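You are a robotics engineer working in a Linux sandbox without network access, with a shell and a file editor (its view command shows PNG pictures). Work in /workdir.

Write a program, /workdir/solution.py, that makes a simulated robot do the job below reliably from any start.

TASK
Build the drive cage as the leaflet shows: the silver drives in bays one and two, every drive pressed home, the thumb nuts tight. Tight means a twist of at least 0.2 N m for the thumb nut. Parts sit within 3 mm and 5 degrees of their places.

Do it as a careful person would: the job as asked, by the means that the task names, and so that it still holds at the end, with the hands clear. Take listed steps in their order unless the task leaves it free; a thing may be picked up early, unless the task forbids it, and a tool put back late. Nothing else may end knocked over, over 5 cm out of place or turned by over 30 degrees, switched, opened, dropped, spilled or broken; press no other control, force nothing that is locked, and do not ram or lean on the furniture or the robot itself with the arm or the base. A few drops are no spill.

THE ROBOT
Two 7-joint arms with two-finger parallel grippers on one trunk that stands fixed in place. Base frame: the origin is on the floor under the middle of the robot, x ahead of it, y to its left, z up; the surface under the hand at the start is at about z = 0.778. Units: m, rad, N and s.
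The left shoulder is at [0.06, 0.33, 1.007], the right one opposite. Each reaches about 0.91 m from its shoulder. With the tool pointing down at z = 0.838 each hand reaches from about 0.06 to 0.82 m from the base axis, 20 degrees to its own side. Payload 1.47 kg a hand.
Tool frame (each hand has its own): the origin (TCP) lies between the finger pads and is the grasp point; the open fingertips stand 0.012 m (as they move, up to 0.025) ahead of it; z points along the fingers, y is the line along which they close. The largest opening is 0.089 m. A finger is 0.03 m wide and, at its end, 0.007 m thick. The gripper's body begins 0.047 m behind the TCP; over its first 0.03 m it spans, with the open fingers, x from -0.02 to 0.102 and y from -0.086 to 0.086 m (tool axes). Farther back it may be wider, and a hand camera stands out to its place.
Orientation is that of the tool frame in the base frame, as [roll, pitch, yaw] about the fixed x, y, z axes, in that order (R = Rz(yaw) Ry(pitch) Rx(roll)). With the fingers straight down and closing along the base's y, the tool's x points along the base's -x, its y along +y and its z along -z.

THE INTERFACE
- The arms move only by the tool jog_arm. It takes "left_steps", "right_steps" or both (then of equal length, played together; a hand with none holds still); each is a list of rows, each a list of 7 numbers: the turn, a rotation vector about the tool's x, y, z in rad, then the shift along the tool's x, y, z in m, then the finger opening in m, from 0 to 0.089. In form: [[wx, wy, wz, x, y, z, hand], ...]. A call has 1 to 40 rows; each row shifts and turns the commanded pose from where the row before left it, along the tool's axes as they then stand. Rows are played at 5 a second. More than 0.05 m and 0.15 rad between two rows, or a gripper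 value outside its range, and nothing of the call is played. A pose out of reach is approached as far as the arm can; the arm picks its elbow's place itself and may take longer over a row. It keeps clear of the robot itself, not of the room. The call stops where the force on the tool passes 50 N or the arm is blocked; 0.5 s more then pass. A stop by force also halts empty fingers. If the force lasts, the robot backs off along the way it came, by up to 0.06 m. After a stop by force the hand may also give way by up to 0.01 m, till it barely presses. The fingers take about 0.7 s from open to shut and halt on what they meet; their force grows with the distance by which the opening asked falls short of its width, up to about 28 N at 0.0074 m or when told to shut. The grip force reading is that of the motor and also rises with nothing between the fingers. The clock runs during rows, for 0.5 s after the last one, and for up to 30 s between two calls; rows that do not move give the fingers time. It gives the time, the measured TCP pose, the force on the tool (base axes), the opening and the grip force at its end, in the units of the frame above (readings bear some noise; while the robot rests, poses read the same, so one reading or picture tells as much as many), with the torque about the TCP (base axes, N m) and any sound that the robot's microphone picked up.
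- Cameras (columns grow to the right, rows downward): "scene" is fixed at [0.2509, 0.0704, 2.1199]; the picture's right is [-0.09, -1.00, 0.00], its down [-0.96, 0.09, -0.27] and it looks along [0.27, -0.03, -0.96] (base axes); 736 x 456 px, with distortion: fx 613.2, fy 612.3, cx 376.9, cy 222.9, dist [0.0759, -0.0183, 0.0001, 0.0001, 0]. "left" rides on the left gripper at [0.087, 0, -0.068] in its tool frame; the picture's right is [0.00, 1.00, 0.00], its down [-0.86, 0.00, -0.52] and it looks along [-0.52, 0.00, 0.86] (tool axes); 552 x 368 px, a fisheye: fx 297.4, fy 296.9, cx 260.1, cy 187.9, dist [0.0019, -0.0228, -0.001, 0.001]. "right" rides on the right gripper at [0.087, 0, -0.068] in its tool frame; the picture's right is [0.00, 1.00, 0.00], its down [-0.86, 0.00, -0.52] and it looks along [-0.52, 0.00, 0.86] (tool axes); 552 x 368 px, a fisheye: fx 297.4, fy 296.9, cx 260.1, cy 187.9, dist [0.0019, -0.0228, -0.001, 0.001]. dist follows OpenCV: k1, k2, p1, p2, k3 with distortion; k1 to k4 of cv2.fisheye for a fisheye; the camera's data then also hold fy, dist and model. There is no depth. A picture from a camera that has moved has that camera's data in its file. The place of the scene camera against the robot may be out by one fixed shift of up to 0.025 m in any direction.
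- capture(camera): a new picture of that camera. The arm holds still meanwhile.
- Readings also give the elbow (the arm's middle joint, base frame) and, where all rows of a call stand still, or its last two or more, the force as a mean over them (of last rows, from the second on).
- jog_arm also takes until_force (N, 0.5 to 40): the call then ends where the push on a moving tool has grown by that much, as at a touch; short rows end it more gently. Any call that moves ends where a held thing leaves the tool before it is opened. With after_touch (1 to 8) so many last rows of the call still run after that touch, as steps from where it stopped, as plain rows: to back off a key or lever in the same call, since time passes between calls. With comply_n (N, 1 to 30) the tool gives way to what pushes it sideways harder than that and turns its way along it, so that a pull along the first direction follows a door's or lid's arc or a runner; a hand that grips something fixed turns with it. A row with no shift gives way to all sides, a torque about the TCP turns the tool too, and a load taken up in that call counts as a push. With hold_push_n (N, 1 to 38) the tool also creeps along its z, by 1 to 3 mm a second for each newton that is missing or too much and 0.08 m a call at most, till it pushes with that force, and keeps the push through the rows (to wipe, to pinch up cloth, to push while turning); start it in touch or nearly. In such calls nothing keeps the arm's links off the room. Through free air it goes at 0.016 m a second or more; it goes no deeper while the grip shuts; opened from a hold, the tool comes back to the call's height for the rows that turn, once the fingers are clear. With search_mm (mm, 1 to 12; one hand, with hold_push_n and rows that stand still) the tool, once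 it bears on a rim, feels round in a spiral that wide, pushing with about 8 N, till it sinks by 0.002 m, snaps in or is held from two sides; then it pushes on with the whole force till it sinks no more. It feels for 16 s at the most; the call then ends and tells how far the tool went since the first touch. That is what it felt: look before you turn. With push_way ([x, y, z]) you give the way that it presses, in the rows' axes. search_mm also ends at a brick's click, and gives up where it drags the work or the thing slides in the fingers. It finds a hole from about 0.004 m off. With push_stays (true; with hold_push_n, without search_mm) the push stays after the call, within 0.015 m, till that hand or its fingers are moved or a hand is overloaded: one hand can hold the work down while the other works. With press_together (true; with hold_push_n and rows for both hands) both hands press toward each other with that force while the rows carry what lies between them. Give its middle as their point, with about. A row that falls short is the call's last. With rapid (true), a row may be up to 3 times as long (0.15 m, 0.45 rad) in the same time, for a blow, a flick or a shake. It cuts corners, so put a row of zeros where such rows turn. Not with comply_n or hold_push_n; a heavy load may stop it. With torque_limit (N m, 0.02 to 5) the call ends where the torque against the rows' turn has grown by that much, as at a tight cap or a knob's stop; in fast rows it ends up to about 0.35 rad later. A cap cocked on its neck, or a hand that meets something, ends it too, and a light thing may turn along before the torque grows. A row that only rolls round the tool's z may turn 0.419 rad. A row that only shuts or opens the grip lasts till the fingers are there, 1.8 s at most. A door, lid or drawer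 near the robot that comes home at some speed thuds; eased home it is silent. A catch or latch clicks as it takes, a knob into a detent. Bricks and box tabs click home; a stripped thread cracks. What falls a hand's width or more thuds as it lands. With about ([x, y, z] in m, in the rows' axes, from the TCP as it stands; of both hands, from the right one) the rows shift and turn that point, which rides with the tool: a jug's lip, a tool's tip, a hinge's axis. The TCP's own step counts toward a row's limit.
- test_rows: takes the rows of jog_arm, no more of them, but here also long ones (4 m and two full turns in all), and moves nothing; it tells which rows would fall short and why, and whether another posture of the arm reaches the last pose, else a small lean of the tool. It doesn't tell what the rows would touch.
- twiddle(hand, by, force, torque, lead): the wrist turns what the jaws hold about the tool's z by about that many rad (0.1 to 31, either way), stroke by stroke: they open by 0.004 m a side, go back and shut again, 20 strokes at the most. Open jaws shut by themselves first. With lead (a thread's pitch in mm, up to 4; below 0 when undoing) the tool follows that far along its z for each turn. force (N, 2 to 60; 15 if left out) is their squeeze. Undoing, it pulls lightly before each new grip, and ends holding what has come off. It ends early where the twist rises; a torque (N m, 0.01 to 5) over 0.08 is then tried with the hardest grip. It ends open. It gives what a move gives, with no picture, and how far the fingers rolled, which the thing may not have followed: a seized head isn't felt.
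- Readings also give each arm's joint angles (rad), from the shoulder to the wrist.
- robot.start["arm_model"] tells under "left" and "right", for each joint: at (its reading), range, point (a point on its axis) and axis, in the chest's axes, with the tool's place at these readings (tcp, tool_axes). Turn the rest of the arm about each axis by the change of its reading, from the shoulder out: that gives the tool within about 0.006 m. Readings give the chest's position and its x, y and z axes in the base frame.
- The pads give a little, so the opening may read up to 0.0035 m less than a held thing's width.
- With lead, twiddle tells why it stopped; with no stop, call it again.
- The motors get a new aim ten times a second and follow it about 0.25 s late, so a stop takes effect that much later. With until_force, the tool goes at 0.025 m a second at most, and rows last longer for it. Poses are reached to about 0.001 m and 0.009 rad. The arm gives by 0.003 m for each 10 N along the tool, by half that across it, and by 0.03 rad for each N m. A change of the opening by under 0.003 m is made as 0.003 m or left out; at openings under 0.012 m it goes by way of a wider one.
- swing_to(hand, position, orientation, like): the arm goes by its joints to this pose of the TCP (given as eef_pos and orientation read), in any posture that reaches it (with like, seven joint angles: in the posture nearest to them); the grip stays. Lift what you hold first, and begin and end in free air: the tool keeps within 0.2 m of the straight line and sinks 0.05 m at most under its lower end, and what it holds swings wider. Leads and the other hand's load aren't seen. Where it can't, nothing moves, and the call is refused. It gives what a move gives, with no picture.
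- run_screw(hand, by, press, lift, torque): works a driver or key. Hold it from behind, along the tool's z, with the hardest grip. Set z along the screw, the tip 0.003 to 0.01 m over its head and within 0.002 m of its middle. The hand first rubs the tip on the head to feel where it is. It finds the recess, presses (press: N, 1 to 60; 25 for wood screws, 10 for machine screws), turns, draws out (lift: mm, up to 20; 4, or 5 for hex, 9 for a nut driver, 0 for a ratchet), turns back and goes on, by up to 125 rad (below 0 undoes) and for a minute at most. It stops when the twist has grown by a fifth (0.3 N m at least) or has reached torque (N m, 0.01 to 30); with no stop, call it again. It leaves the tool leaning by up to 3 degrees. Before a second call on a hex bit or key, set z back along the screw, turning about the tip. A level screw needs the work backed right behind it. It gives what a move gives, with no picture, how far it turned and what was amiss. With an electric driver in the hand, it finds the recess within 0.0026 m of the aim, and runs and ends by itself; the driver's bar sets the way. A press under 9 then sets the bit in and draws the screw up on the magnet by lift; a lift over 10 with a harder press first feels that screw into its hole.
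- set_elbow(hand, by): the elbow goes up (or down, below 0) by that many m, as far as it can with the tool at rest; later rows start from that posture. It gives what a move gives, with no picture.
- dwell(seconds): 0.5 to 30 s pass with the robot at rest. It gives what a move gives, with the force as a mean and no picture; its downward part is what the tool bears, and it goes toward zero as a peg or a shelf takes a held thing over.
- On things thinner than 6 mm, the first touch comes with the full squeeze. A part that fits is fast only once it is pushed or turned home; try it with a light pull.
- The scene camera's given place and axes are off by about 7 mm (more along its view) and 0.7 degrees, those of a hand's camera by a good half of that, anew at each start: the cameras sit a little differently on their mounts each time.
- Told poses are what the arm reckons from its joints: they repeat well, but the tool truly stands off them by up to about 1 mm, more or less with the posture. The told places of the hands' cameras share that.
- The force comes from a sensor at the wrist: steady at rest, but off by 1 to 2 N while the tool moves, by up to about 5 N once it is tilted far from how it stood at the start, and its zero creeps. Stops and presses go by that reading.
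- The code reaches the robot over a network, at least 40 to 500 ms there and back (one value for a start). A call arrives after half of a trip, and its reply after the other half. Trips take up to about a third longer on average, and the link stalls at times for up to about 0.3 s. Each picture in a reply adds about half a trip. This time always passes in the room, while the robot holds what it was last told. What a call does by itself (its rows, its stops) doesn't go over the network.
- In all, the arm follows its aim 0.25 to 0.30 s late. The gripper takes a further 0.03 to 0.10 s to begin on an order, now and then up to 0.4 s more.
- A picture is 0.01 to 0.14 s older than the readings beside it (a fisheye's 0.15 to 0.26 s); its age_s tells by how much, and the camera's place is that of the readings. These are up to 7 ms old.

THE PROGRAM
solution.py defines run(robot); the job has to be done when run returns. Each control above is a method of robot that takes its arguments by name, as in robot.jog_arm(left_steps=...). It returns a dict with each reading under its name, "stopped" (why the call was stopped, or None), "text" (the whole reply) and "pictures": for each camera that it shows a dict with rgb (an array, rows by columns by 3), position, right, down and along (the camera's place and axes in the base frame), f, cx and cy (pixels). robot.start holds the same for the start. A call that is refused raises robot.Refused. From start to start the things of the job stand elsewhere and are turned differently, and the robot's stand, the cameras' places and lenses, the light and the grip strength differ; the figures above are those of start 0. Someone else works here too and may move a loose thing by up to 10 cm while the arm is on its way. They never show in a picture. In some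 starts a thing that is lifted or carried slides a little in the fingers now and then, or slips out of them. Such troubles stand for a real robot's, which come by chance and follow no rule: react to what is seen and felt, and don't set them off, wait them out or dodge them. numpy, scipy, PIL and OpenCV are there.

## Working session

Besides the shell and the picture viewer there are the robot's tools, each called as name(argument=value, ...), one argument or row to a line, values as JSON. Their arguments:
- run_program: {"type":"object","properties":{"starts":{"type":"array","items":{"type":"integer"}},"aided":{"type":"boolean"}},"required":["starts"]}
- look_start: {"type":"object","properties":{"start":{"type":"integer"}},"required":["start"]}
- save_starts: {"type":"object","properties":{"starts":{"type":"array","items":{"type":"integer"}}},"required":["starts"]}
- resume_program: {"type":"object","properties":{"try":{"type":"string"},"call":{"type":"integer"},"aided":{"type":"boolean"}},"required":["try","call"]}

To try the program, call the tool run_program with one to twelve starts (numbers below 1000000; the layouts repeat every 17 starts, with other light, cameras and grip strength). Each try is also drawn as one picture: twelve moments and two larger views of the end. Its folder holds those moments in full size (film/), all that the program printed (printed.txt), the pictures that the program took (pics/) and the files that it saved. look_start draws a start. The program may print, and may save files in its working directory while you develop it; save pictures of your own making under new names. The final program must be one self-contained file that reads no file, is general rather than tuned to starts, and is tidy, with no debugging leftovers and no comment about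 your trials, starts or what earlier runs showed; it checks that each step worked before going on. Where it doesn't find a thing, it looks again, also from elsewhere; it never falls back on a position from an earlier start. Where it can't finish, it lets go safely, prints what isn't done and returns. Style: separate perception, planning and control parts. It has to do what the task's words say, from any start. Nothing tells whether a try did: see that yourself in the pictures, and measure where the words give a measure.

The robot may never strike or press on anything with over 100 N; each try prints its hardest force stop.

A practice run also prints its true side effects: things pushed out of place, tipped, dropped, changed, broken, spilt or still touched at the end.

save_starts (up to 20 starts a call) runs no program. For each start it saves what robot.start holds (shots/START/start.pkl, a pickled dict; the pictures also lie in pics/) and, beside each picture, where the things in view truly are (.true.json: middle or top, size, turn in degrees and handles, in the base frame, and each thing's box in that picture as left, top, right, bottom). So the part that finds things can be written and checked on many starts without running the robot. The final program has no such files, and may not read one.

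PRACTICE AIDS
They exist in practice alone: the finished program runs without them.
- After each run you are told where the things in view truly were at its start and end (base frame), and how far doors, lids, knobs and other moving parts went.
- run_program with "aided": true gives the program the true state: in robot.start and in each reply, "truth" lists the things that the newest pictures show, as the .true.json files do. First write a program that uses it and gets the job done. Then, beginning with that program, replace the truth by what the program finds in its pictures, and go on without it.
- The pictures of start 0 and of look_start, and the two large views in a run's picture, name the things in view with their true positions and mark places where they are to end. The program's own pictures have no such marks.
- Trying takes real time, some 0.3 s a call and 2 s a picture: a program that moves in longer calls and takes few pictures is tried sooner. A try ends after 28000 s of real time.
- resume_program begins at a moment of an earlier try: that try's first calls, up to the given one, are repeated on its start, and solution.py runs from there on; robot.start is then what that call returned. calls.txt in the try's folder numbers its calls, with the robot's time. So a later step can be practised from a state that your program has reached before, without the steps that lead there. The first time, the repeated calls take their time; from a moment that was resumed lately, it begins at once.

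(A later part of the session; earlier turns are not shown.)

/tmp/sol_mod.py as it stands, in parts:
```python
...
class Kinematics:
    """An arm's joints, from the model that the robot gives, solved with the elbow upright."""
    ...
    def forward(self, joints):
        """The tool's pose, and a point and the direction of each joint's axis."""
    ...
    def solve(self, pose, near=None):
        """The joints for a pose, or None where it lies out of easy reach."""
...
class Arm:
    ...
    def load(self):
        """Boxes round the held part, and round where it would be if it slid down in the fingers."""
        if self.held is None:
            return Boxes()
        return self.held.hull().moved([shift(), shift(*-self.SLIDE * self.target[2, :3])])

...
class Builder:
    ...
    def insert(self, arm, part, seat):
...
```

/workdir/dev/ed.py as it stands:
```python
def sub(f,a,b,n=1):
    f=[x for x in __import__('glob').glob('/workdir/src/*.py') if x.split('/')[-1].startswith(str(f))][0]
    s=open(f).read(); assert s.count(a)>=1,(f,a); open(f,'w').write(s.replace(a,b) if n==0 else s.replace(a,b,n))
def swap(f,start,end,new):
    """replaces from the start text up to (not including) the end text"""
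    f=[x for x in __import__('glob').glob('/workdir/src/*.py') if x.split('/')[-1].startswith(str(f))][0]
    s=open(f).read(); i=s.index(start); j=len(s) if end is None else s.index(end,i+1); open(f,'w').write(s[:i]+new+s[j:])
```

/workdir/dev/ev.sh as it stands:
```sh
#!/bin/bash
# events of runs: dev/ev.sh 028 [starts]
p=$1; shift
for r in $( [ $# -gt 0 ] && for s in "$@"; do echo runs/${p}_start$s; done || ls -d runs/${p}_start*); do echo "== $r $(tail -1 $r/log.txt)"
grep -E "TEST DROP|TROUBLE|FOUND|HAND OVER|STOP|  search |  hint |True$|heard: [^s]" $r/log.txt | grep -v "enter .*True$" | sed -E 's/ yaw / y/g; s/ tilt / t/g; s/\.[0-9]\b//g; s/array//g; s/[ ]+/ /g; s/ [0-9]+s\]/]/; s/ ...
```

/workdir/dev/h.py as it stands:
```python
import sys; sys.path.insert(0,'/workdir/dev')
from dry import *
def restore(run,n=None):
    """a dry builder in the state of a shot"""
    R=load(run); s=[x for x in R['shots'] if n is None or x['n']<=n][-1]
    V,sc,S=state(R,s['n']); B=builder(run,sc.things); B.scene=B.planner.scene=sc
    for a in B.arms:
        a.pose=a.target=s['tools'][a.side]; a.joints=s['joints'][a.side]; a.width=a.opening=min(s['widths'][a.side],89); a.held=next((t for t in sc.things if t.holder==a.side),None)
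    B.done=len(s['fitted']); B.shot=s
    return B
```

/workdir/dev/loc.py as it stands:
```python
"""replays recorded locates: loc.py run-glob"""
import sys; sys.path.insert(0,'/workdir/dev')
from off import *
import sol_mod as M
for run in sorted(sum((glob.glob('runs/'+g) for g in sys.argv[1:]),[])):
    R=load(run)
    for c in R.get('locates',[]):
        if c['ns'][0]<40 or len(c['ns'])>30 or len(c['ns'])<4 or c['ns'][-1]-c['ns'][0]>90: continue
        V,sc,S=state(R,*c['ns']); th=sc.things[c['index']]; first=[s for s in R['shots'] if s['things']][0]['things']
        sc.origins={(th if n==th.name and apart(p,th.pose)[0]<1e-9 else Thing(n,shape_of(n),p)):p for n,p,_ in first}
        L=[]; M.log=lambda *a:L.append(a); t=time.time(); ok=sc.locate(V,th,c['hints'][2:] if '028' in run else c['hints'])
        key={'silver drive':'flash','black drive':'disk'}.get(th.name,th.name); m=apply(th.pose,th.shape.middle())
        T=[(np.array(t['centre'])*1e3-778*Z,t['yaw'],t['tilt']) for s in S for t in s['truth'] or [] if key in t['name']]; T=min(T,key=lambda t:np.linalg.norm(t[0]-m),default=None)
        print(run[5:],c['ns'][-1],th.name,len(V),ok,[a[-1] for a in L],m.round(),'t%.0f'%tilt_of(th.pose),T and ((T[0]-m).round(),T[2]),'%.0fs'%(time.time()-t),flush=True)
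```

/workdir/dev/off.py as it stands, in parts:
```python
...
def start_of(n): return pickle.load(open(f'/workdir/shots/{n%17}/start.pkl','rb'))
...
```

View /workdir/runs/032_start9/film.png

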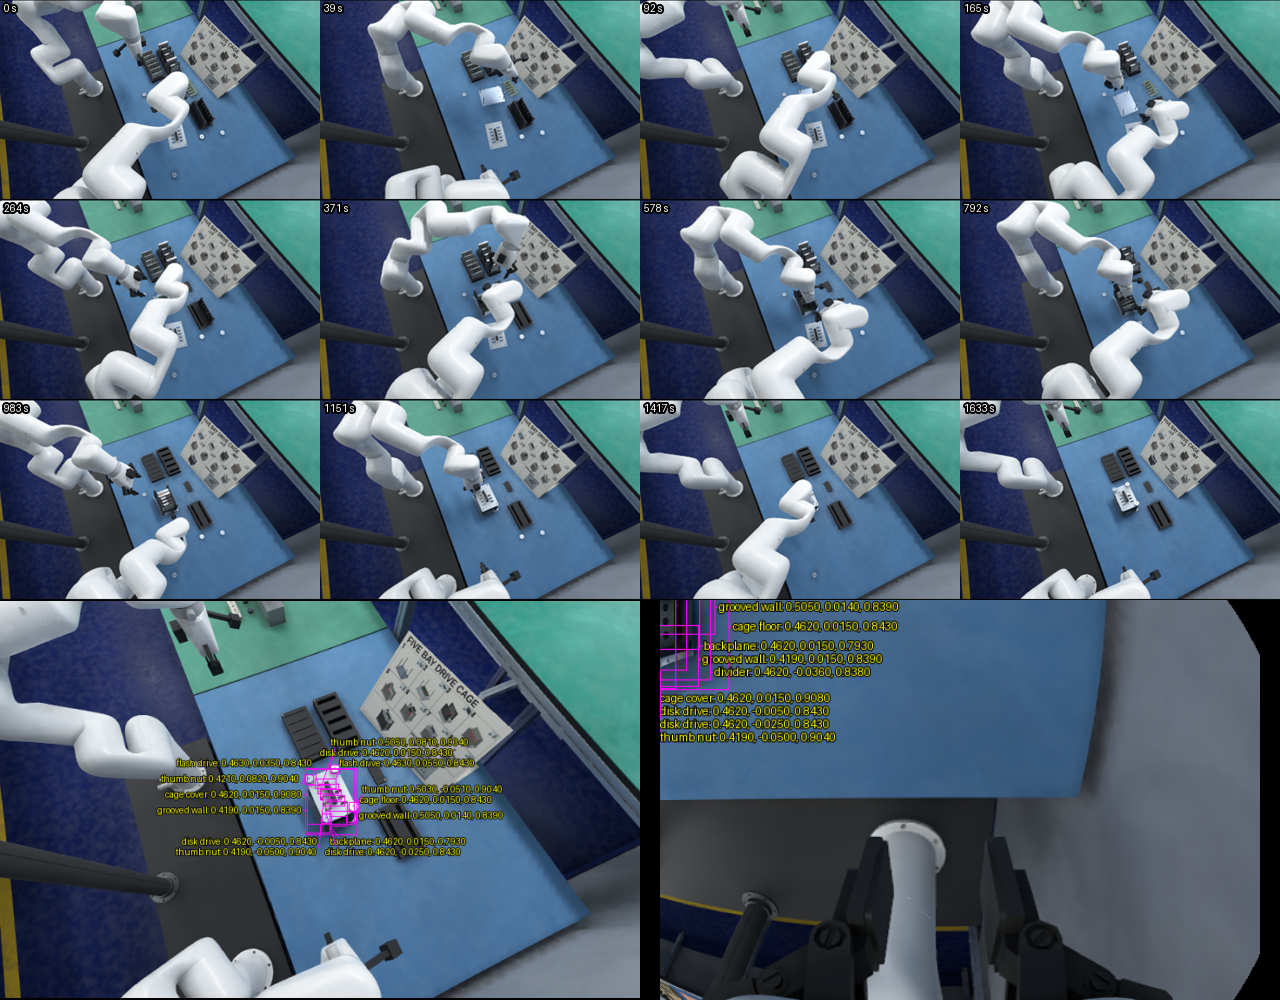

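```bash
cd /workdir
grep -A60 "PART cover" runs/032_start9/log.txt | grep -v -E "move|held|stroke" | cut -c1-220 | sed 's/  */ /g' | head -40; grep stroke runs/032_start9/log.txt | head -12
```

```text
[426 971s] PART cover right (438.1,-195.2,31.0) yaw 77.7 tilt 180.0 11.5 23.5 False
[428 980s] confirm cover 0.86 [-1. 0.5 -0.7 0. -0. 0.1]
[429 983s] at [0.7 0.4 2. ] True
[431 986s] grip cover 11.700000000000001 [-0.4 0.8 0. ]
[435 994s] line up [ 1.8 -0.8 21. -0. 0.3 -0.1]
[438 997s] line up [ 0. 0.5 0.7 0.2 0. -0.1]
[440 1001s] lower cover 122.6 123.0 [ 0.37 -0.36] [-0.3 0.4 -0.8] False []
[441 1002s] lower cover 119.1 116.0 [0.1 0.17] [-1.1 -0.2 3.5] False []
[445 1006s] seat 0.66 [ 0.2 -0.4 3.5 -0.2 -0.2 -0.1]
[447 1011s] touch 4.4 [-0.4 0.5 0.2] []
[448 1014s] press 2.4 [-3.7 -2.9 9.9] []
[452 1027s] confirm floor 0.58 [-0.3 0.3 -0.1 0.2 -0. -0.1]
[452 1027s] PART nut left (360.1,126.0,27.0) yaw -1.5 tilt 180.0 25.0 37 False
[455 1038s] confirm nut 0.82 [-0.5 -0.3 0.1 0. 0. -0. ]
[456 1042s] at [-1.6 0.2 0.2] False
[458 1044s] grip nut 24.299999999999997 [-0.6 -0.8 -1.1]
[462 1051s] line up [-1.9 0. 18.3 0.1 -0.6 0.6]
[465 1054s] line up [ 0.8 0.1 -0.1 0.1 -0.3 0.6]
[467 1057s] lower nut 131.1 125.0 [ 0.48 -0.2 ] [-0.9 -0.6 -0.2] True []
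[468 1060s] search 124.7 [-0.36 0.06]
[472 1063s] seat 0.66 [ 0.3 -0.2 5.1 -0.2 -0.2 -0. ]
[510 1153s] STOP stopped in row 8 (left hand): the torque grew by the amount asked; the commanded pose is now the measured one
[511 1168s] STOP the twist at the wrist rose to the torque asked for
[514 1171s] seat 0.75 [-0.4 -0.3 1. -0. 0.1 -0. ]
[516 1181s] confirm floor 0.68 [ 0.3 0.1 0.1 0.1 -0. 0.1]
[516 1181s] PART nut right (573.8,-268.7,27.0) yaw 0.9 tilt 180.0 25.0 37 False
[518 1186s] confirm nut 0.68 [-0.1 -0.4 0.1 0. 0. -0. ]
[519 1189s] at [-0.8 -0. -0.7] False
[521 1191s] grip nut 26.1 [-1. 0.9 0.5]
[525 1200s] line up [ 1.3 -1.6 19.2 -0.2 -0.1 0. ]
[528 1204s] line up [ 0.6 0.4 1.8 -0.1 0.9 -0. ]
[530 1208s] lower nut 130.3 125.0 [ 0.42 -0.19] [-1.1 0.3 1. ] True []
[477 1081s]   stroke 25.2 [-0.5 -1.3 -0.9] [-0.1  0.1  0.1]
[481 1090s]   stroke 25.5 [-0.7 -0.8 -0.7] [0.  0.  0.1]
[485 1098s]   stroke 24.0 [-1.6 -0.6 -0.8] [-0.1  0.3  0.2]
[489 1106s]   stroke 26.1 [-0.5 -0.4 -0.8] [-0.2 -0.1  0.3]
[493 1114s]   stroke 24.9 [-1.2 -0.9 -0.8] [-0.1  0.1  0.5]
[497 1122s]   stroke 25.5 [-0.2 -0.8 -0.9] [-0.2 -0.3  0. ]
[501 1131s]   stroke 25.2 [-1.7 -0.7 -0.7] [-0.1 -0.1  0. ]
[505 1141s]   stroke 25.2 [-1.3 -0.8 -1.1] [-0.4 -0.1 -0.5]
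[509 1151s]   stroke 26.1 [-1.1 -0.3 -0.7] [-0.3  0.1 -0.1]
[511 1168s]   twiddle 07] chest axes: [[1.0, 0.0, 0.0], [0.0, 1.0, 0.0], [0.0, 0.0, 1.0]] fingers rolled: 0.89 strokes: 2 stopped: the twist at the wrist rose to the torque asked for
[540 1230s]   stroke 25.5 [-2.6 -2.   1.2] [ 0.2 -0.4 -0.2]
[544 1238s]   stroke 24.9 [-2.3 -1.5  1. ] [-0.1 -0.7  0.4]
```

```bash
cd /workdir && for s in 0 2 10; do echo == $s; grep -A28 "PART cover" runs/032_start$s/log.txt | grep -E "cover|touch|press|seat|search|TROUBLE|STOP" | grep -v -E "PART|grip" | cut -c1-150 | sed 's/  */ /g' | head -16; done; echo; grep -B7 -m1 "TROUBLE" runs/032_start0/log.txt | cut -c1-150;  echo; grep -B12 -A0 -m1 "TROUBLE" runs/032_start6/log.txt | cut -c1-190 | sed 's/  */ /g'; dev/ev.sh 032 6 | tail -22
```

```text
== 0
[468 1042s] confirm cover 0.86 [-1. 0.7 -0.6 0. -0.1 -0.1]
[480 1061s] lower cover 122.7 123.0 [ 0.15 -0.47] [-0.2 0.2 -0.9] False []
[481 1062s] lower cover 116.8 116.0 [ 0.02 -0.56] [0. 0.2 0.1] False []
[485 1065s] seat 0.67 [-0.1 -0.7 0.3 -0.3 -0.3 0.1]
[487 1070s] touch 2.6 [0. 0.2 1. ] []
[488 1072s] press 2.5 [-1.3 -2.8 9.8] []
== 2
[422 907s] confirm cover 0.87 [-0.2 -0.1 -0.5 -0. 0. -0.1]
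[435 934s] lower cover 122.8 123.0 [-0.35 0.29] [-0.2 -0.4 -1. ] False []
[436 935s] lower cover 118.5 116.0 [0.01 0.6 ] [-1.3 1.2 3.3] False []
[440 939s] seat 0.73 [ 0.5 0.4 1.7 -0. -1.1 -0.1]
[442 943s] touch 4.4 [-0.5 0.1 0.8] []
[443 945s] press 4.2 [-2.7 1.6 9.7] []
[444 947s] TROUBLE the cover does not sit at its height
== 10
[423 902s] confirm cover 0.03 [-1.2 0.7 0. -0. -0. -0.3]
[423 902s] TROUBLE the cover is not where it was
[454 1014s] LOCATE cover (530.5,-243.3,0.0) yaw 94.3 tilt 0.0 11
[454 1014s] hint cover (356.6,28.5,117.2) yaw -87.2 tilt 3.3 0.21
[454 1014s] search 216 (571.4,-306.2,-0.1) yaw 98.5 tilt 0.1 0.77
[454 1014s] FOUND cover (571.4,-306.2,0.0) yaw 98.5 tilt 0.0 ('middle', array([ 571.4, -306.2, 13.7]), 'truth', (array([ 572., -307., 14.]), -81.0
[458 1028s] confirm cover 0.87 [-0.8 -0.1 -0.6 -0. -0. -0.1]
[470 1049s] lower cover 123.2 123.0 [-0.78 -0.15] [ 0. 0.7 -1.5] False []
[471 1050s] lower cover 117.3 116.0 [-0.8 -0.03] [0.1 0.5 0.2] False []
[475 1053s] seat 0.70 [-0.6 -0. 0.6 -0.3 -0.2 0. ]
[477 1056s] touch 2.8 [-0.5 0.6 0.6] []
[478 1059s] press 2.8 [-1.7 -2.5 10. ] []

[54 165s]   move right (477.9,-7.1,126.1) yaw -60.0 tilt 150.7 30 rows 4.6s err 1.1 [0.1 0.3 0.4 1.9 0.5 1.  1.3]
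[55 165s]   confirm floor 0.73 [-0.1  0.5  0.4 -0.   0.  -0. ]
[55 165s] PART backplane left (740.6,10.3,42.0) yaw 0.1 tilt 165.0 3.2 15.2 False
[56 171s]   move left (730.2,10.3,80.7) yaw 0.1 tilt 165.0 23 rows 3.2s err 0.2 [ 0.5  0.9  0.   1.1 -0.2  0.9  0.6]
[57 171s]   confirm backplane 0.71 [ 0.2  0.3 -0.1  0.  -0.  -0.2]
[58 174s]   at [-0.1  0.4 -0.7] False
[60 176s]   grip backplane 8.0 [-0.1  0.2 -0.3]
[62 178s] TROUBLE the backplane was missed by the fingers

[122 322s] line up [-0.9 -1. -1. -0.2 0.3 0.4]
[124 326s] lower wall 129.8 108.0 [0.09 0.95] [ 0.3 0.2 -1.3] True []
[125 336s] search 49.9 [-0.83 -0.24]
[126 339s] lower wall 13.4 6.0 [-1.1 -0.1] [-0.6 0.4 0. ] True []
[127 350s] search 12.8 [ 3.6 -5.2]
[128 350s] lower wall 12.8 6.0 [ 3.8 -5.2] [-0.4 0.5 0.5] True []
[129 362s] STOP stopped in row 40 (right hand): it sank and bears again, or is held from two sides; the commanded pose is now 
[129 362s] search 12.5 [ 4.8 -10.1]
[130 363s] lower wall 12.5 6.0 [ 4.9 -9.6] [ 0.3 0. -0.3] True []
[131 380s] search 11.7 [ 3. -12.3]
[132 381s] lower wall 11.7 6.0 [ 2.9 -12.3] [1.1 0.4 0.3] True []
[136 385s] seat 0.28 [-0.5 -2.1 9.1 -0.8 0.5 -0.7]
[136 385s] TROUBLE the wall is not in its guides
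[129] STOP stopped in row 40 (right hand): it sank and bears again, or is held from two sides; the commanded pose is now 
[129] search 12 [ 4 -10]
[131] search 11 [ 3. -12]
[136] TROUBLE the wall is not in its guides
[175] hint wall (363,40,9) y-86 t1 0.31
[175] search 216 (364,39,3) y-86 t0 0.32
[175] search 2256 (367,39,2) y96 t0 0.27
[175] search 4608 (367,40,5) y96 t0 0.33
[175] search 7560 (367,39,5) y91 t0 0.32
[175] FOUND wall (367,40,5) y96 t0 ( ([367, 39, 60]),  (([364., 39., 61.]), -86, 0))
[178] TROUBLE the floor is not where it was
[214] hint floor (417,43,-0) y-91 t0 0.15
[214] search 31 (406,28,0) y-87 t0 0.25
[249] hint floor (418,43,-0) y-91 t0 0.15
[249] search 31 (406,28,0) y-87 t0 0.25
[249] TROUBLE the floor is not to be seen
[276] STOP stopped in row 7 (right hand): the arm was blocked (forearm on something outside); the commanded pose is now t
[276] TROUBLE the right arm was stopped on its way
[279] STOP stopped in row 17 (right hand): the arm was blocked (forearm on something outside); the commanded pose is now 
[279] TROUBLE the right arm was stopped on its way
[282] STOP stopped in row 29 (right hand): the arm was blocked (forearm on something outside); the commanded pose is now 
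[282] TROUBLE the right arm was stopped on its way
```

```bash
cd /workdir && for s in 0 2 9 10; do grep -E "  press" runs/032_start$s/log.txt | awk '{printf "%s ", $4}'; echo; done; sed -n '/^\[27[0-9] /p;/^\[28[0-2] /p' runs/032_start6/log.txt | cut -c1-170 | head -14; grep -A200 -m1 "TROUBLE the cover" runs/032_start2/log.txt | grep -v "move.* [0-9]* rows" | cut -c1-170 | head -24; grep -c "None rows" runs/032_start*/log.txt
cat > solution.py <<'EOF'
import numpy as np
np.set_printoptions(precision=2,suppress=True,linewidth=200)
def run(robot):
    s=robot.start; side=min(('left','right'),key=lambda k:s[k+'_width']); p0=np.array(s[side+'_eef_pos'])
    def show(r): print((np.array(r[side+'_eef_pos'])-p0)*1000,np.array(r[side+'_wrist_force']),np.array(r[side+'_wrist_torque']),r['t'],(r['stopped'] or '')[30:100])
    z=[[0,0,0,0,0,0,0.0]]
    for n in (15,22,30): show(robot.jog_arm(**{side+'_steps':z*10},hold_push_n=n))
    show(robot.jog_arm(**{side+'_steps':z*10},hold_push_n=8))
    show(robot.jog_arm(**{side+'_steps':z*40},hold_push_n=20,search_mm=2))
EOF
```

```text
-0.1 0.5 1.5 0.4 0.9 -0.0 0.1 0.1 0.5 0.3 0.5 1.4 1.2 1.3 2.5 
-0.5 -0.2 0.6 -0.0 0.2 0.0 -0.5 -0.4 -0.4 1.0 0.6 0.4 1.0 0.9 4.2 3.9 2.5 
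0.0 0.2 1.1 1.4 0.8 0.7 0.5 0.6 0.3 1.4 0.9 1.1 1.1 1.4 2.4 
-0.6 -0.1 0.1 0.3 0.4 0.7 0.4 0.6 0.6 1.2 0.7 1.1 0.5 0.2 2.8 
[272 925s]   move left (300.0,460.0,290.0) yaw 0.0 tilt 180.0 56 rows 9.5s err 3.3 [ 1.  -1.3 -0.7  2.3 -0.7  2.   0.5]
[273 931s]   move right (480.6,42.6,167.5) yaw -2.5 tilt 171.5 27 rows 4.9s err 3.8 [-0.   0.6  0.9  1.5 -0.4  1.3  1. ]
[276 943s]      STOP stopped in row 7 (right hand): the arm was blocked (forearm on something outside); the commanded pose is now t
[276 943s] TROUBLE the right arm was stopped on its way
[279 950s]      STOP stopped in row 17 (right hand): the arm was blocked (forearm on something outside); the commanded pose is now 
[279 950s] TROUBLE the right arm was stopped on its way
[282 958s]      STOP stopped in row 29 (right hand): the arm was blocked (forearm on something outside); the commanded pose is now 
[282 958s] TROUBLE the right arm was stopped on its way
[282 958s] Traceback (most recent call last):
[282 958s] real 907 cpu 84
[444 947s] TROUBLE the cover does not sit at its height
[447 955s]   move left (451.0,160.1,170.4) yaw -75.4 tilt 130.6 None rows 0.0s err 125.6 [ 0.5 -0.5  0.1  2.5  0.1  1.2 -1. ]
[447 955s]   move left (376.8,260.9,159.8) yaw -13.4 tilt 126.9 None rows 0.0s err 138.6 [ 0.5 -0.5  0.1  2.5  0.1  1.2 -1. ]
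[480 1082s] LOCATE cover (331.2,135.2,116.9) yaw -89.6 tilt 1.0 12
[480 1082s]   hint cover (331.1,134.6,117.0) yaw -89.6 tilt 1.2 0.70
[480 1082s] FOUND cover (331.1,134.6,117.0) yaw -89.6 tilt 1.2 ('middle', array([331.1, 134.9, 130.7]), 'truth', (array([331., 135., 132.]), -90.0, 1))
[480 1082s]   move left (330.8,135.6,179.8) yaw 0.0 tilt 180.0 None rows 0.0s err 344.0 [ 0.4 -0.9 -0.6  2.3 -0.4  1.6  0. ]
[484 1099s]   touch 4.1 [-0.2  0.4  0.7] []
[485 1101s]   press 3.9 [-1.9  1.6  9.5] []
[486 1103s] TROUBLE the cover does not sit at its height
[522 1235s] LOCATE cover (331.1,134.6,117.0) yaw -89.6 tilt 1.2 14
[522 1235s]   hint cover (331.3,134.7,117.1) yaw -89.6 tilt 1.2 0.68
[522 1235s] FOUND cover (331.3,134.7,117.1) yaw -89.6 tilt 1.2 ('middle', array([331.3, 135. , 130.7]), 'truth', (array([331., 135., 132.]), -90.0, 1))
[522 1235s]   move left (330.8,135.6,179.8) yaw 0.0 tilt 180.0 None rows 0.0s err 343.4 [ 1.9  0.8 -2.7  2.3  0.3  1.6 -0.9]
[525 1255s]   touch 4.0 [-0.4  0.   0.4] []
[526 1257s]   press 2.5 [-3.4  1.6 11.3] []
[527 1259s]   move right (225.4,83.8,252.0) yaw -120.2 tilt 151.1 None rows 0.0s err 472.8 [-0.5 -0.8  0.2  2.4  0.1  1.6 -0.4]
[529 1272s]   move right (225.4,83.8,252.0) yaw -120.2 tilt 151.1 None rows 0.0s err 472.8 [-0.5 -0.8  0.2  2.4  0.1  1.6 -0.4]
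[529 1272s] TROUBLE the right hand finds no free way
[529 1272s]   move right (225.4,83.8,252.0) yaw -120.2 tilt 151.1 None rows 0.0s err 472.8 [-0.5 -0.8  0.2  2.4  0.1  1.6 -0.4]
[529 1272s]   move right (225.4,83.8,252.0) yaw -120.2 tilt 151.1 None rows 0.0s err 472.8 [-0.5 -0.8  0.2  2.4  0.1  1.6 -0.4]
[529 1272s] TROUBLE the right hand finds no free way
[529 1272s]   move right (225.4,83.8,252.0) yaw -120.2 tilt 151.1 None rows 0.0s err 472.8 [-0.5 -0.8  0.2  2.4  0.1  1.6 -0.4]
[529 1272s]   move right (225.4,83.8,252.0) yaw -120.2 tilt 151.1 None rows 0.0s err 472.8 [-0.5 -0.8  0.2  2.4  0.1  1.6 -0.4]
runs/032_start0/log.txt:6
runs/032_start10/log.txt:3
runs/032_start2/log.txt:20
runs/032_start6/log.txt:2
runs/032_start9/log.txt:4
```

resume_program(
  try="032_start2",
  call=443,
)

```text
start 2: the program ran to its end; ended at 972 s after 5 calls; force stops 0; side effects: dc lid is still touched; picture: runs/033_start2/film.png
truly, at the start (base frame, m): cage floor middle [0.547, 0.038, 0.843], turned -90.0 degrees; backplane middle [0.662, 0.052, 0.793], turned -87.0 degrees; grooved wall middle [0.604, -0.145, 0.837], turned -90.0 degrees; grooved wall middle [0.656, -0.145, 0.837], turned 90.0 degrees; divider middle [0.49, 0.385, 0.822], turned -90.0 degrees; divider middle [0.49, 0.349, 0.822], turned -90.0 degrees; divider middle [0.49, 0.313, 0.822], turned -90.0 degrees; divider middle [0.49, 0.277, 0.822], turned -90.0 degrees; divider middle [0.49, 0.241, 0.822], turned -90.0 degrees; divider middle [0.49, 0.205, 0.822], turned -90.0 degrees; cage cover middle [0.481, -0.18, 0.792], turned -97.0 degrees; flash drive middle [0.615, 0.249, 0.832], turned -90.0 degrees; flash drive middle [0.615, 0.387, 0.832], turned -90.0 degrees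; disk drive middle [0.615, 0.203, 0.832], turned -90.0 degrees; disk drive middle [0.615, 0.295, 0.832], turned -90.0 degrees; disk drive middle [0.615, 0.341, 0.832], turned -90.0 degrees
truly, at the end (base frame, m): cage floor middle [0.33, 0.135, 0.843], turned -90.0 degrees; backplane middle [0.331, 0.135, 0.793], turned -89.0 degrees; grooved wall middle [0.373, 0.136, 0.839], turned 90.0 degrees; grooved wall middle [0.288, 0.135, 0.839], turned -90.0 degrees; divider middle [0.331, 0.085, 0.838], turned -90.0 degrees; divider middle [0.331, 0.105, 0.838], turned -90.0 degrees; divider middle [0.331, 0.125, 0.838], turned -90.0 degrees; divider middle [0.331, 0.145, 0.838], turned -90.0 degrees; divider middle [0.331, 0.165, 0.838], turned -89.0 degrees; divider middle [0.331, 0.186, 0.838], turned -90.0 degrees; cage cover middle [0.331, 0.135, 0.908], turned -90.0 degrees; flash drive middle [0.33, 0.175, 0.843], turned -89.0 degrees; flash drive middle [0.33, 0.155, 0.843], turned -89.0 degrees; disk drive middle [0.331, 0.135, 0.843], turned -90.0 degrees; disk drive middle [0.331, 0.115, 0.843], turned -90.0 degrees; disk drive middle [0.331, 0.095, 0.843], turned -89.0 degrees
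[0. 0. 0.] [-4.3  3.  13.8] [-0.11  0.07 -0.06] 947.8 
[ 0.   0.  -0.1] [-7.5  5.7 21.8] [-0.16  0.15 -0.09] 950.4 
[ 0.1  0.1 -0.2] [-10.8   8.5  30. ] [-0.22  0.23 -0.12] 953.0 
[ 0.1 -0.2  0. ] [-1.7  0.7  7.7] [-0.04  0.03 -0.06] 955.6 
[-4.5  2.6 -1.9] [-0.3 -2.6  7.8] [-0.01 -0.03 -0.03] 972.4
```

```bash
cd /workdir && cat > /tmp/t.py <<'EOF'
import sys; sys.path.insert(0,'/workdir/dev')
from dry import *
for run in sorted(glob.glob('runs/032_start*')):
    R=load(run); n=int(run.split('start')[1]); K={k:Kinematics(start_of(n),k) for k in ('left','right')}; out=[]
    for s in R['shots']:
        k=s['side']; j=s['joints'][k]; u=K[k].solve(s['tools'][k])
        if u is None: continue
        out.append((s['n'],k[0],np.linalg.norm(K[k].forward(j)[1][3]-K[k].forward(u)[1][3]),j[2]))
    d=np.array([o[2] for o in out]); print(run,len(d),np.percentile(d,[50,80,95,100]).round(),[(o[0],o[1],round(o[2]),round(o[3],1)) for o in out if o[2]>170][:12])
EOF
python3 /tmp/t.py | cut -c1-400; tail -12 runs/032_start6/calls.txt; python3 -c "
import cv2,glob
f=sorted(glob.glob('/workdir/runs/032_start6/film/*.png')); print(f[-3:]); cv2.imwrite('/tmp/a.png',cv2.imread([x for x in f if '11_' in x][0]))"
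```

```text
runs/032_start0 195 [  5.  24.  77. 160.] []
runs/032_start10 192 [  8.  33.  75. 312.] [(617, 'l', 312, np.float64(0.6)), (628, 'l', 312, np.float64(0.6)), (631, 'l', 312, np.float64(0.6)), (637, 'l', 312, np.float64(0.6))]
runs/032_start2 169 [ 20.  35.  58. 327.] [(498, 'l', 189, np.float64(-0.7)), (505, 'l', 327, np.float64(-1.9))]
runs/032_start6 94 [ 16.  35.  57. 123.] []
runs/032_start9 183 [ 7. 22. 43. 93.] []
271 920.4 s jog_arm
272 924.8 s jog_arm
273 931.4 s jog_arm
274 931.5 s capture
275 940.4 s jog_arm
276 943.4 s jog_arm
277 944.2 s jog_arm
278 945.0 s jog_arm
279 949.8 s jog_arm
280 950.6 s jog_arm
281 951.4 s jog_arm
282 958.5 s jog_arm
['/workdir/runs/032_start6/film/09_599s.png', '/workdir/runs/032_start6/film/10_850s.png', '/workdir/runs/032_start6/film/11_959s.png']
```

View /tmp/a.png

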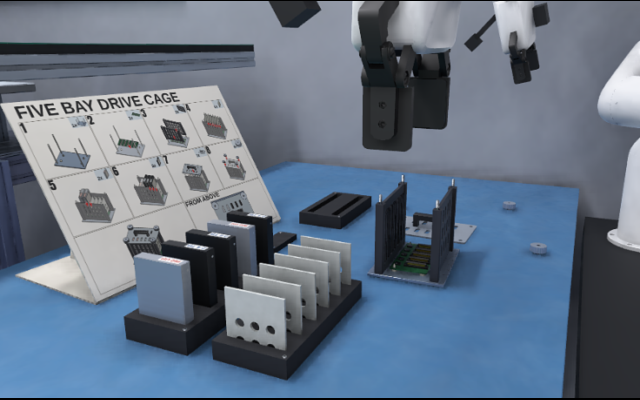

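```bash
cd /workdir && cat > solution.py <<'EOF'
import numpy as np
np.set_printoptions(precision=2,suppress=True,linewidth=200)
def run(robot):
    side='right'
    def show(r): print(r['t'],np.array(r[side+'_eef_pos'])*1000,np.array(r[side+'_orientation']),np.array(r[side+'_elbow'])*1000,np.array(r[side+'_joint angles']),(r.get('stopped') or '')[:100], r['text'].splitlines()[-1][:150])
    show(robot.start)
    for by in (0.02,0.05,0.2,0.2):
        try: show(robot.set_elbow(hand=side,by=by))
        except robot.Refused as e: print('refused',e)
EOF
```

```text
(no output)
```

resume_program(
  try="032_start6",
  call=276,
)

```text
start 6: the program ran to its end; ended at 948 s after 4 calls; force stops 0; side effects: none; picture: runs/034_start6/film.png
truly, at the start (base frame, m): cage floor middle [0.39, 0.059, 0.843], turned 96.0 degrees; backplane middle [0.655, 0.06, 0.793], turned -90.0 degrees; grooved wall middle [0.604, -0.145, 0.837], turned -90.0 degrees; grooved wall middle [0.656, -0.145, 0.837], turned 90.0 degrees; divider middle [0.49, 0.385, 0.822], turned -90.0 degrees; divider middle [0.49, 0.349, 0.822], turned -90.0 degrees; divider middle [0.49, 0.313, 0.822], turned -90.0 degrees; divider middle [0.49, 0.277, 0.822], turned -90.0 degrees; divider middle [0.49, 0.241, 0.822], turned -90.0 degrees; divider middle [0.49, 0.205, 0.822], turned -90.0 degrees; cage cover middle [0.426, -0.133, 0.792], turned -2.0 degrees; flash drive middle [0.615, 0.249, 0.832], turned -90.0 degrees; flash drive middle [0.615, 0.387, 0.832], turned -90.0 degrees; disk drive middle [0.615, 0.203, 0.832], turned -90.0 degrees; disk drive middle [0.615, 0.295, 0.832], turned -90.0 degrees; disk drive middle [0.615, 0.341, 0.832], turned -90.0 degrees
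truly, at the end (base frame, m): cage floor middle [0.406, 0.042, 0.843], turned -87.0 degrees; backplane middle [0.405, 0.042, 0.793], turned -87.0 degrees; grooved wall middle [0.447, 0.045, 0.839], turned 93.0 degrees; grooved wall middle [0.364, 0.039, 0.839], turned -86.0 degrees; divider middle [0.49, 0.385, 0.822], turned -90.0 degrees; divider middle [0.49, 0.349, 0.822], turned -90.0 degrees; divider middle [0.49, 0.313, 0.822], turned -90.0 degrees; divider middle [0.49, 0.277, 0.822], turned -90.0 degrees; divider middle [0.49, 0.241, 0.822], turned -90.0 degrees; divider middle [0.49, 0.205, 0.822], turned -90.0 degrees; cage cover middle [0.426, -0.133, 0.792], turned -2.0 degrees; flash drive middle [0.615, 0.249, 0.832], turned -90.0 degrees; flash drive middle [0.615, 0.387, 0.832], turned -90.0 degrees; disk drive middle [0.615, 0.203, 0.832], turned -90.0 degrees; disk drive middle [0.615, 0.295, 0.832], turned -90.0 degrees; disk drive middle [0.615, 0.341, 0.832], turned -90.0 degrees
943.4 [434.2 -60.  943.2] [-2.33 -0.28  0.16] [ 136.9 -488.  1247. ] [-1.41  0.66  1.85  2.57  0.33  0.36 -0.21] stopped in row 7 (right hand): the arm was blocked (forearm on something outside); the commanded pos stopped in row 7 (right hand): the arm was blocked (forearm on something outside); the commanded pose is now the measured one
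944.5 [434.4 -59.8 943.3] [-2.33 -0.28  0.17] [ 124.1 -462.  1266. ] [-1.46  0.55  1.92  2.55  0.58  0.41 -0.39]  stops so far: 1
946.0 [434.3 -60.1 943.2] [-2.33 -0.28  0.17] [  80.1 -363.  1302. ] [-2.07  0.2   2.46  2.48  1.1   0.7  -0.74]  stops so far: 1
946.9 [434.2 -60.  943.2] [-2.33 -0.28  0.17] [  80.1 -363.  1302. ] [-2.06  0.2   2.46  2.48  1.1   0.7  -0.74]  stops so far: 1
947.8 [434.2 -60.  943.2] [-2.33 -0.28  0.17] [  80.1 -363.  1302. ] [-2.06  0.2   2.46  2.48  1.1   0.7  -0.74]  stops so far: 1
```

```bash
cd /workdir && grep -c "heard: snap" runs/032_start*/log.txt; grep -h -A1 "heard: snap" runs/032_start*/log.txt | grep -v -E "^--|^\[.*\] +heard" | awk '{print $3}' | sort | uniq -c; grep -h "heard" runs/032_start*/log.txt | grep -v -E "snap" | cut -c1-100 | head; grep -h -E "  search [0-9]" runs/032_start{0,2,9,10}/log.txt | wc -l; grep -h -B1 -E "  search [0-9]+\.[0-9] " runs/032_start{0,2,9,10}/log.txt | grep -v "^--" | paste - - | sed -E 's/\[[0-9]+ [0-9]+s\]//g; s/  */ /g' | cut -c1-150
```

```text
runs/032_start0/log.txt:10
runs/032_start10/log.txt:10
runs/032_start2/log.txt:10
runs/032_start6/log.txt:0
runs/032_start9/log.txt:10
      7 confirm
     13 move
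     20 press
11
 lower divider 115.7 86.0 [0.9 2.5] [-0.1 0.3 0.7] True []	 search 35.7 [-1. -0.4]
 lower divider 116.3 86.0 [1. 2.1] [-0.6 0.3 0.8] True []	 search 35.4 [ 0.2 -2.3]
 lower divider 116.7 86.0 [-1.9 -2.4] [-0.2 0.7 0.4] True []	 search 36.6 [-0.4 1.6]
 lower wall 120.0 108.0 [-1.5 0. ] [0.5 0. 0.2] True []	 search 40.0 [-1.4 -0.5]
 lower wall 118.7 108.0 [-0.11 -0.44] [ 0.6 0.7 -0.3] True []	 search 38.6 [1.4 0.3]
 STOP stopped in row 10 (left hand): it sank and bears again, or is held from two sides; the commanded pose is now t	 search 124.7 [-0.36 0.06]
 STOP stopped in row 14 (right hand): it sank and bears again, or is held from two sides; the commanded pose is now 	 search 124.1 [-1.7 0.2]
 STOP stopped in row 16 (right hand): it sank and bears again, or is held from two sides; the commanded pose is now 	 search 123.6 [0.39 0.56]
 lower wall 117.8 108.0 [1.1 0.2] [ 0.2 -0.2 0.5] True []	 search 37.4 [-0.34 -0.25]
 lower wall 118.6 108.0 [0.6 0.13] [-0.2 0.8 -0.1] True []	 search 38.7 [ 0.07 -0.07]
```

```bash
cd /workdir && grep -B7 -E "lower divider 11[56]" runs/032_start0/log.txt | grep -v held | cut -c1-150 | sed 's/  */ /g' | head -20; for s in 0 2 9 10; do grep -E "lower .* (86|88|108|12.|12)\.0 " runs/032_start$s/log.txt | sed -E 's/^[^ ]+ [^ ]+ +lower (silver |black )?//' | awk -F'[][]' '{printf "%s(%s) ", substr($1,1,2), $2}' | sed -E 's/ +/ /g; s/\( /(/g; s/ \)/)/g'; echo; done
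```

```text
[183 520s] move left (420.2,140.1,221.5) yaw 0.1 tilt 180.0 18 rows 4.3s err 1.7 [ 0.3 -0.2 0.1 2.2 0. 1.2 0.5]
[185 520s] line up [ 0.1 0.6 17.2 -0. 1.1 0.1]
[188 522s] line up [-0.8 -0.6 -0.1 0.1 -1.2 0.2]
[191 524s] line up [-0.9 -0.4 -0.3 0.1 -0.3 -0.2]
[193 527s] lower divider 115.7 86.0 [0.9 2.5] [-0.1 0.3 0.7] True []
--
[283 696s] at [0.6 0.3 0.6] False
[285 698s] grip divider 2.8 [-0.3 0.9 -0.2]
[287 707s] move left (422.0,60.8,222.1) yaw 0.2 tilt 179.9 27 rows 7.3s err 1.9 [ 0.4 -0.1 0.2 2. 0. 1.2 0.6]
[289 707s] line up [-1.6 0.7 17.9 -0.1 1. 0.4]
[292 709s] line up [-1. -0.5 1.7 -0. -0.7 -0. ]
[294 713s] lower divider 116.3 86.0 [1. 2.1] [-0.6 0.3 0.8] True []
--
[315 762s] line up [-0.9 -0.7 18.2 -0. 0.4 0.4]
[318 764s] line up [-1.7 -0.7 1.8 0.1 0.2 0.4]
[321 766s] line up [-1.7 -0.6 1. 0.2 0.2 0.4]
[324 767s] line up [-1.7 -0.6 1. 0.2 0.2 0.4]
[326 770s] lower divider 116.7 86.0 [-1.9 -2.4] [-0.2 0.7 0.4] True []
ba(-0.29 -0.33) wa(-0.2 -0.26) wa(0.05 0.35) di(0.9 2.5) di(0.17 0.13) di(-0.45 0.5) di(-0.07 0.5) di(1. 2.1) di(-1.9 -2.4) dr(0.45 0.32) dr(-0.85 -0.17) dr(-0.29 0.36) dr(-0.34 0.22) dr(-0.73 0.58) co(0.15 -0.47) nu(0.37 0.02) nu(-0.09 -0.84) nu(0.05 -0.49) nu(0.14 0.34) 
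ba(0.45 0.45) wa(0.73 0.34) wa(-1.5 0.) di(-0.12 0.36) di(0.44 -0.08) di(0.69 0.68) di(0.82 0.23) di(0.14 -0.02) di(-0.62 -0.22) dr(0.15 0.3) dr(-0.35 -0.29) dr(-0.05 0.12) dr(-0.24 0.66) dr(0.34 0.48) co(-0.35 0.29) 
ba(0.41 0.48) wa(-0.11 -0.44) wa(0.27 0.12) di(0.57 0.34) di(0.02 0.42) di(-0.13 0.13) di(-0.1 1.1) di(0.03 0.22) di(0.43 -0.27) dr(0.32 -0.79) dr(-1.5 0.1) dr(-0.2 0.16) dr(0.28 0.04) dr(-0.02 0.54) co(0.37 -0.36) nu(0.48 -0.2) nu(0.42 -0.19) nu(0.38 0.28) nu(-0.01 -0.88) 
ba(0.58 0.41) wa(1.1 0.2) wa(0.6 0.13) di(-0.04 0.36) di(0.37 0.25) di(-0.56 0.44) di(0.24 -0.14) di(-0.25 0.44) di(-0.1 -0.23) dr(0.61 0.22) dr(-0.02 0.22) dr(-0.42 0.42) dr(0.21 -0.28) dr(-0.14 -0.04) co(-0.78 -0.15) nu(-0.25 -0.37) nu(0.5 0.94) nu(-0.24 0.33) nu(-0.43 0.04) 
```

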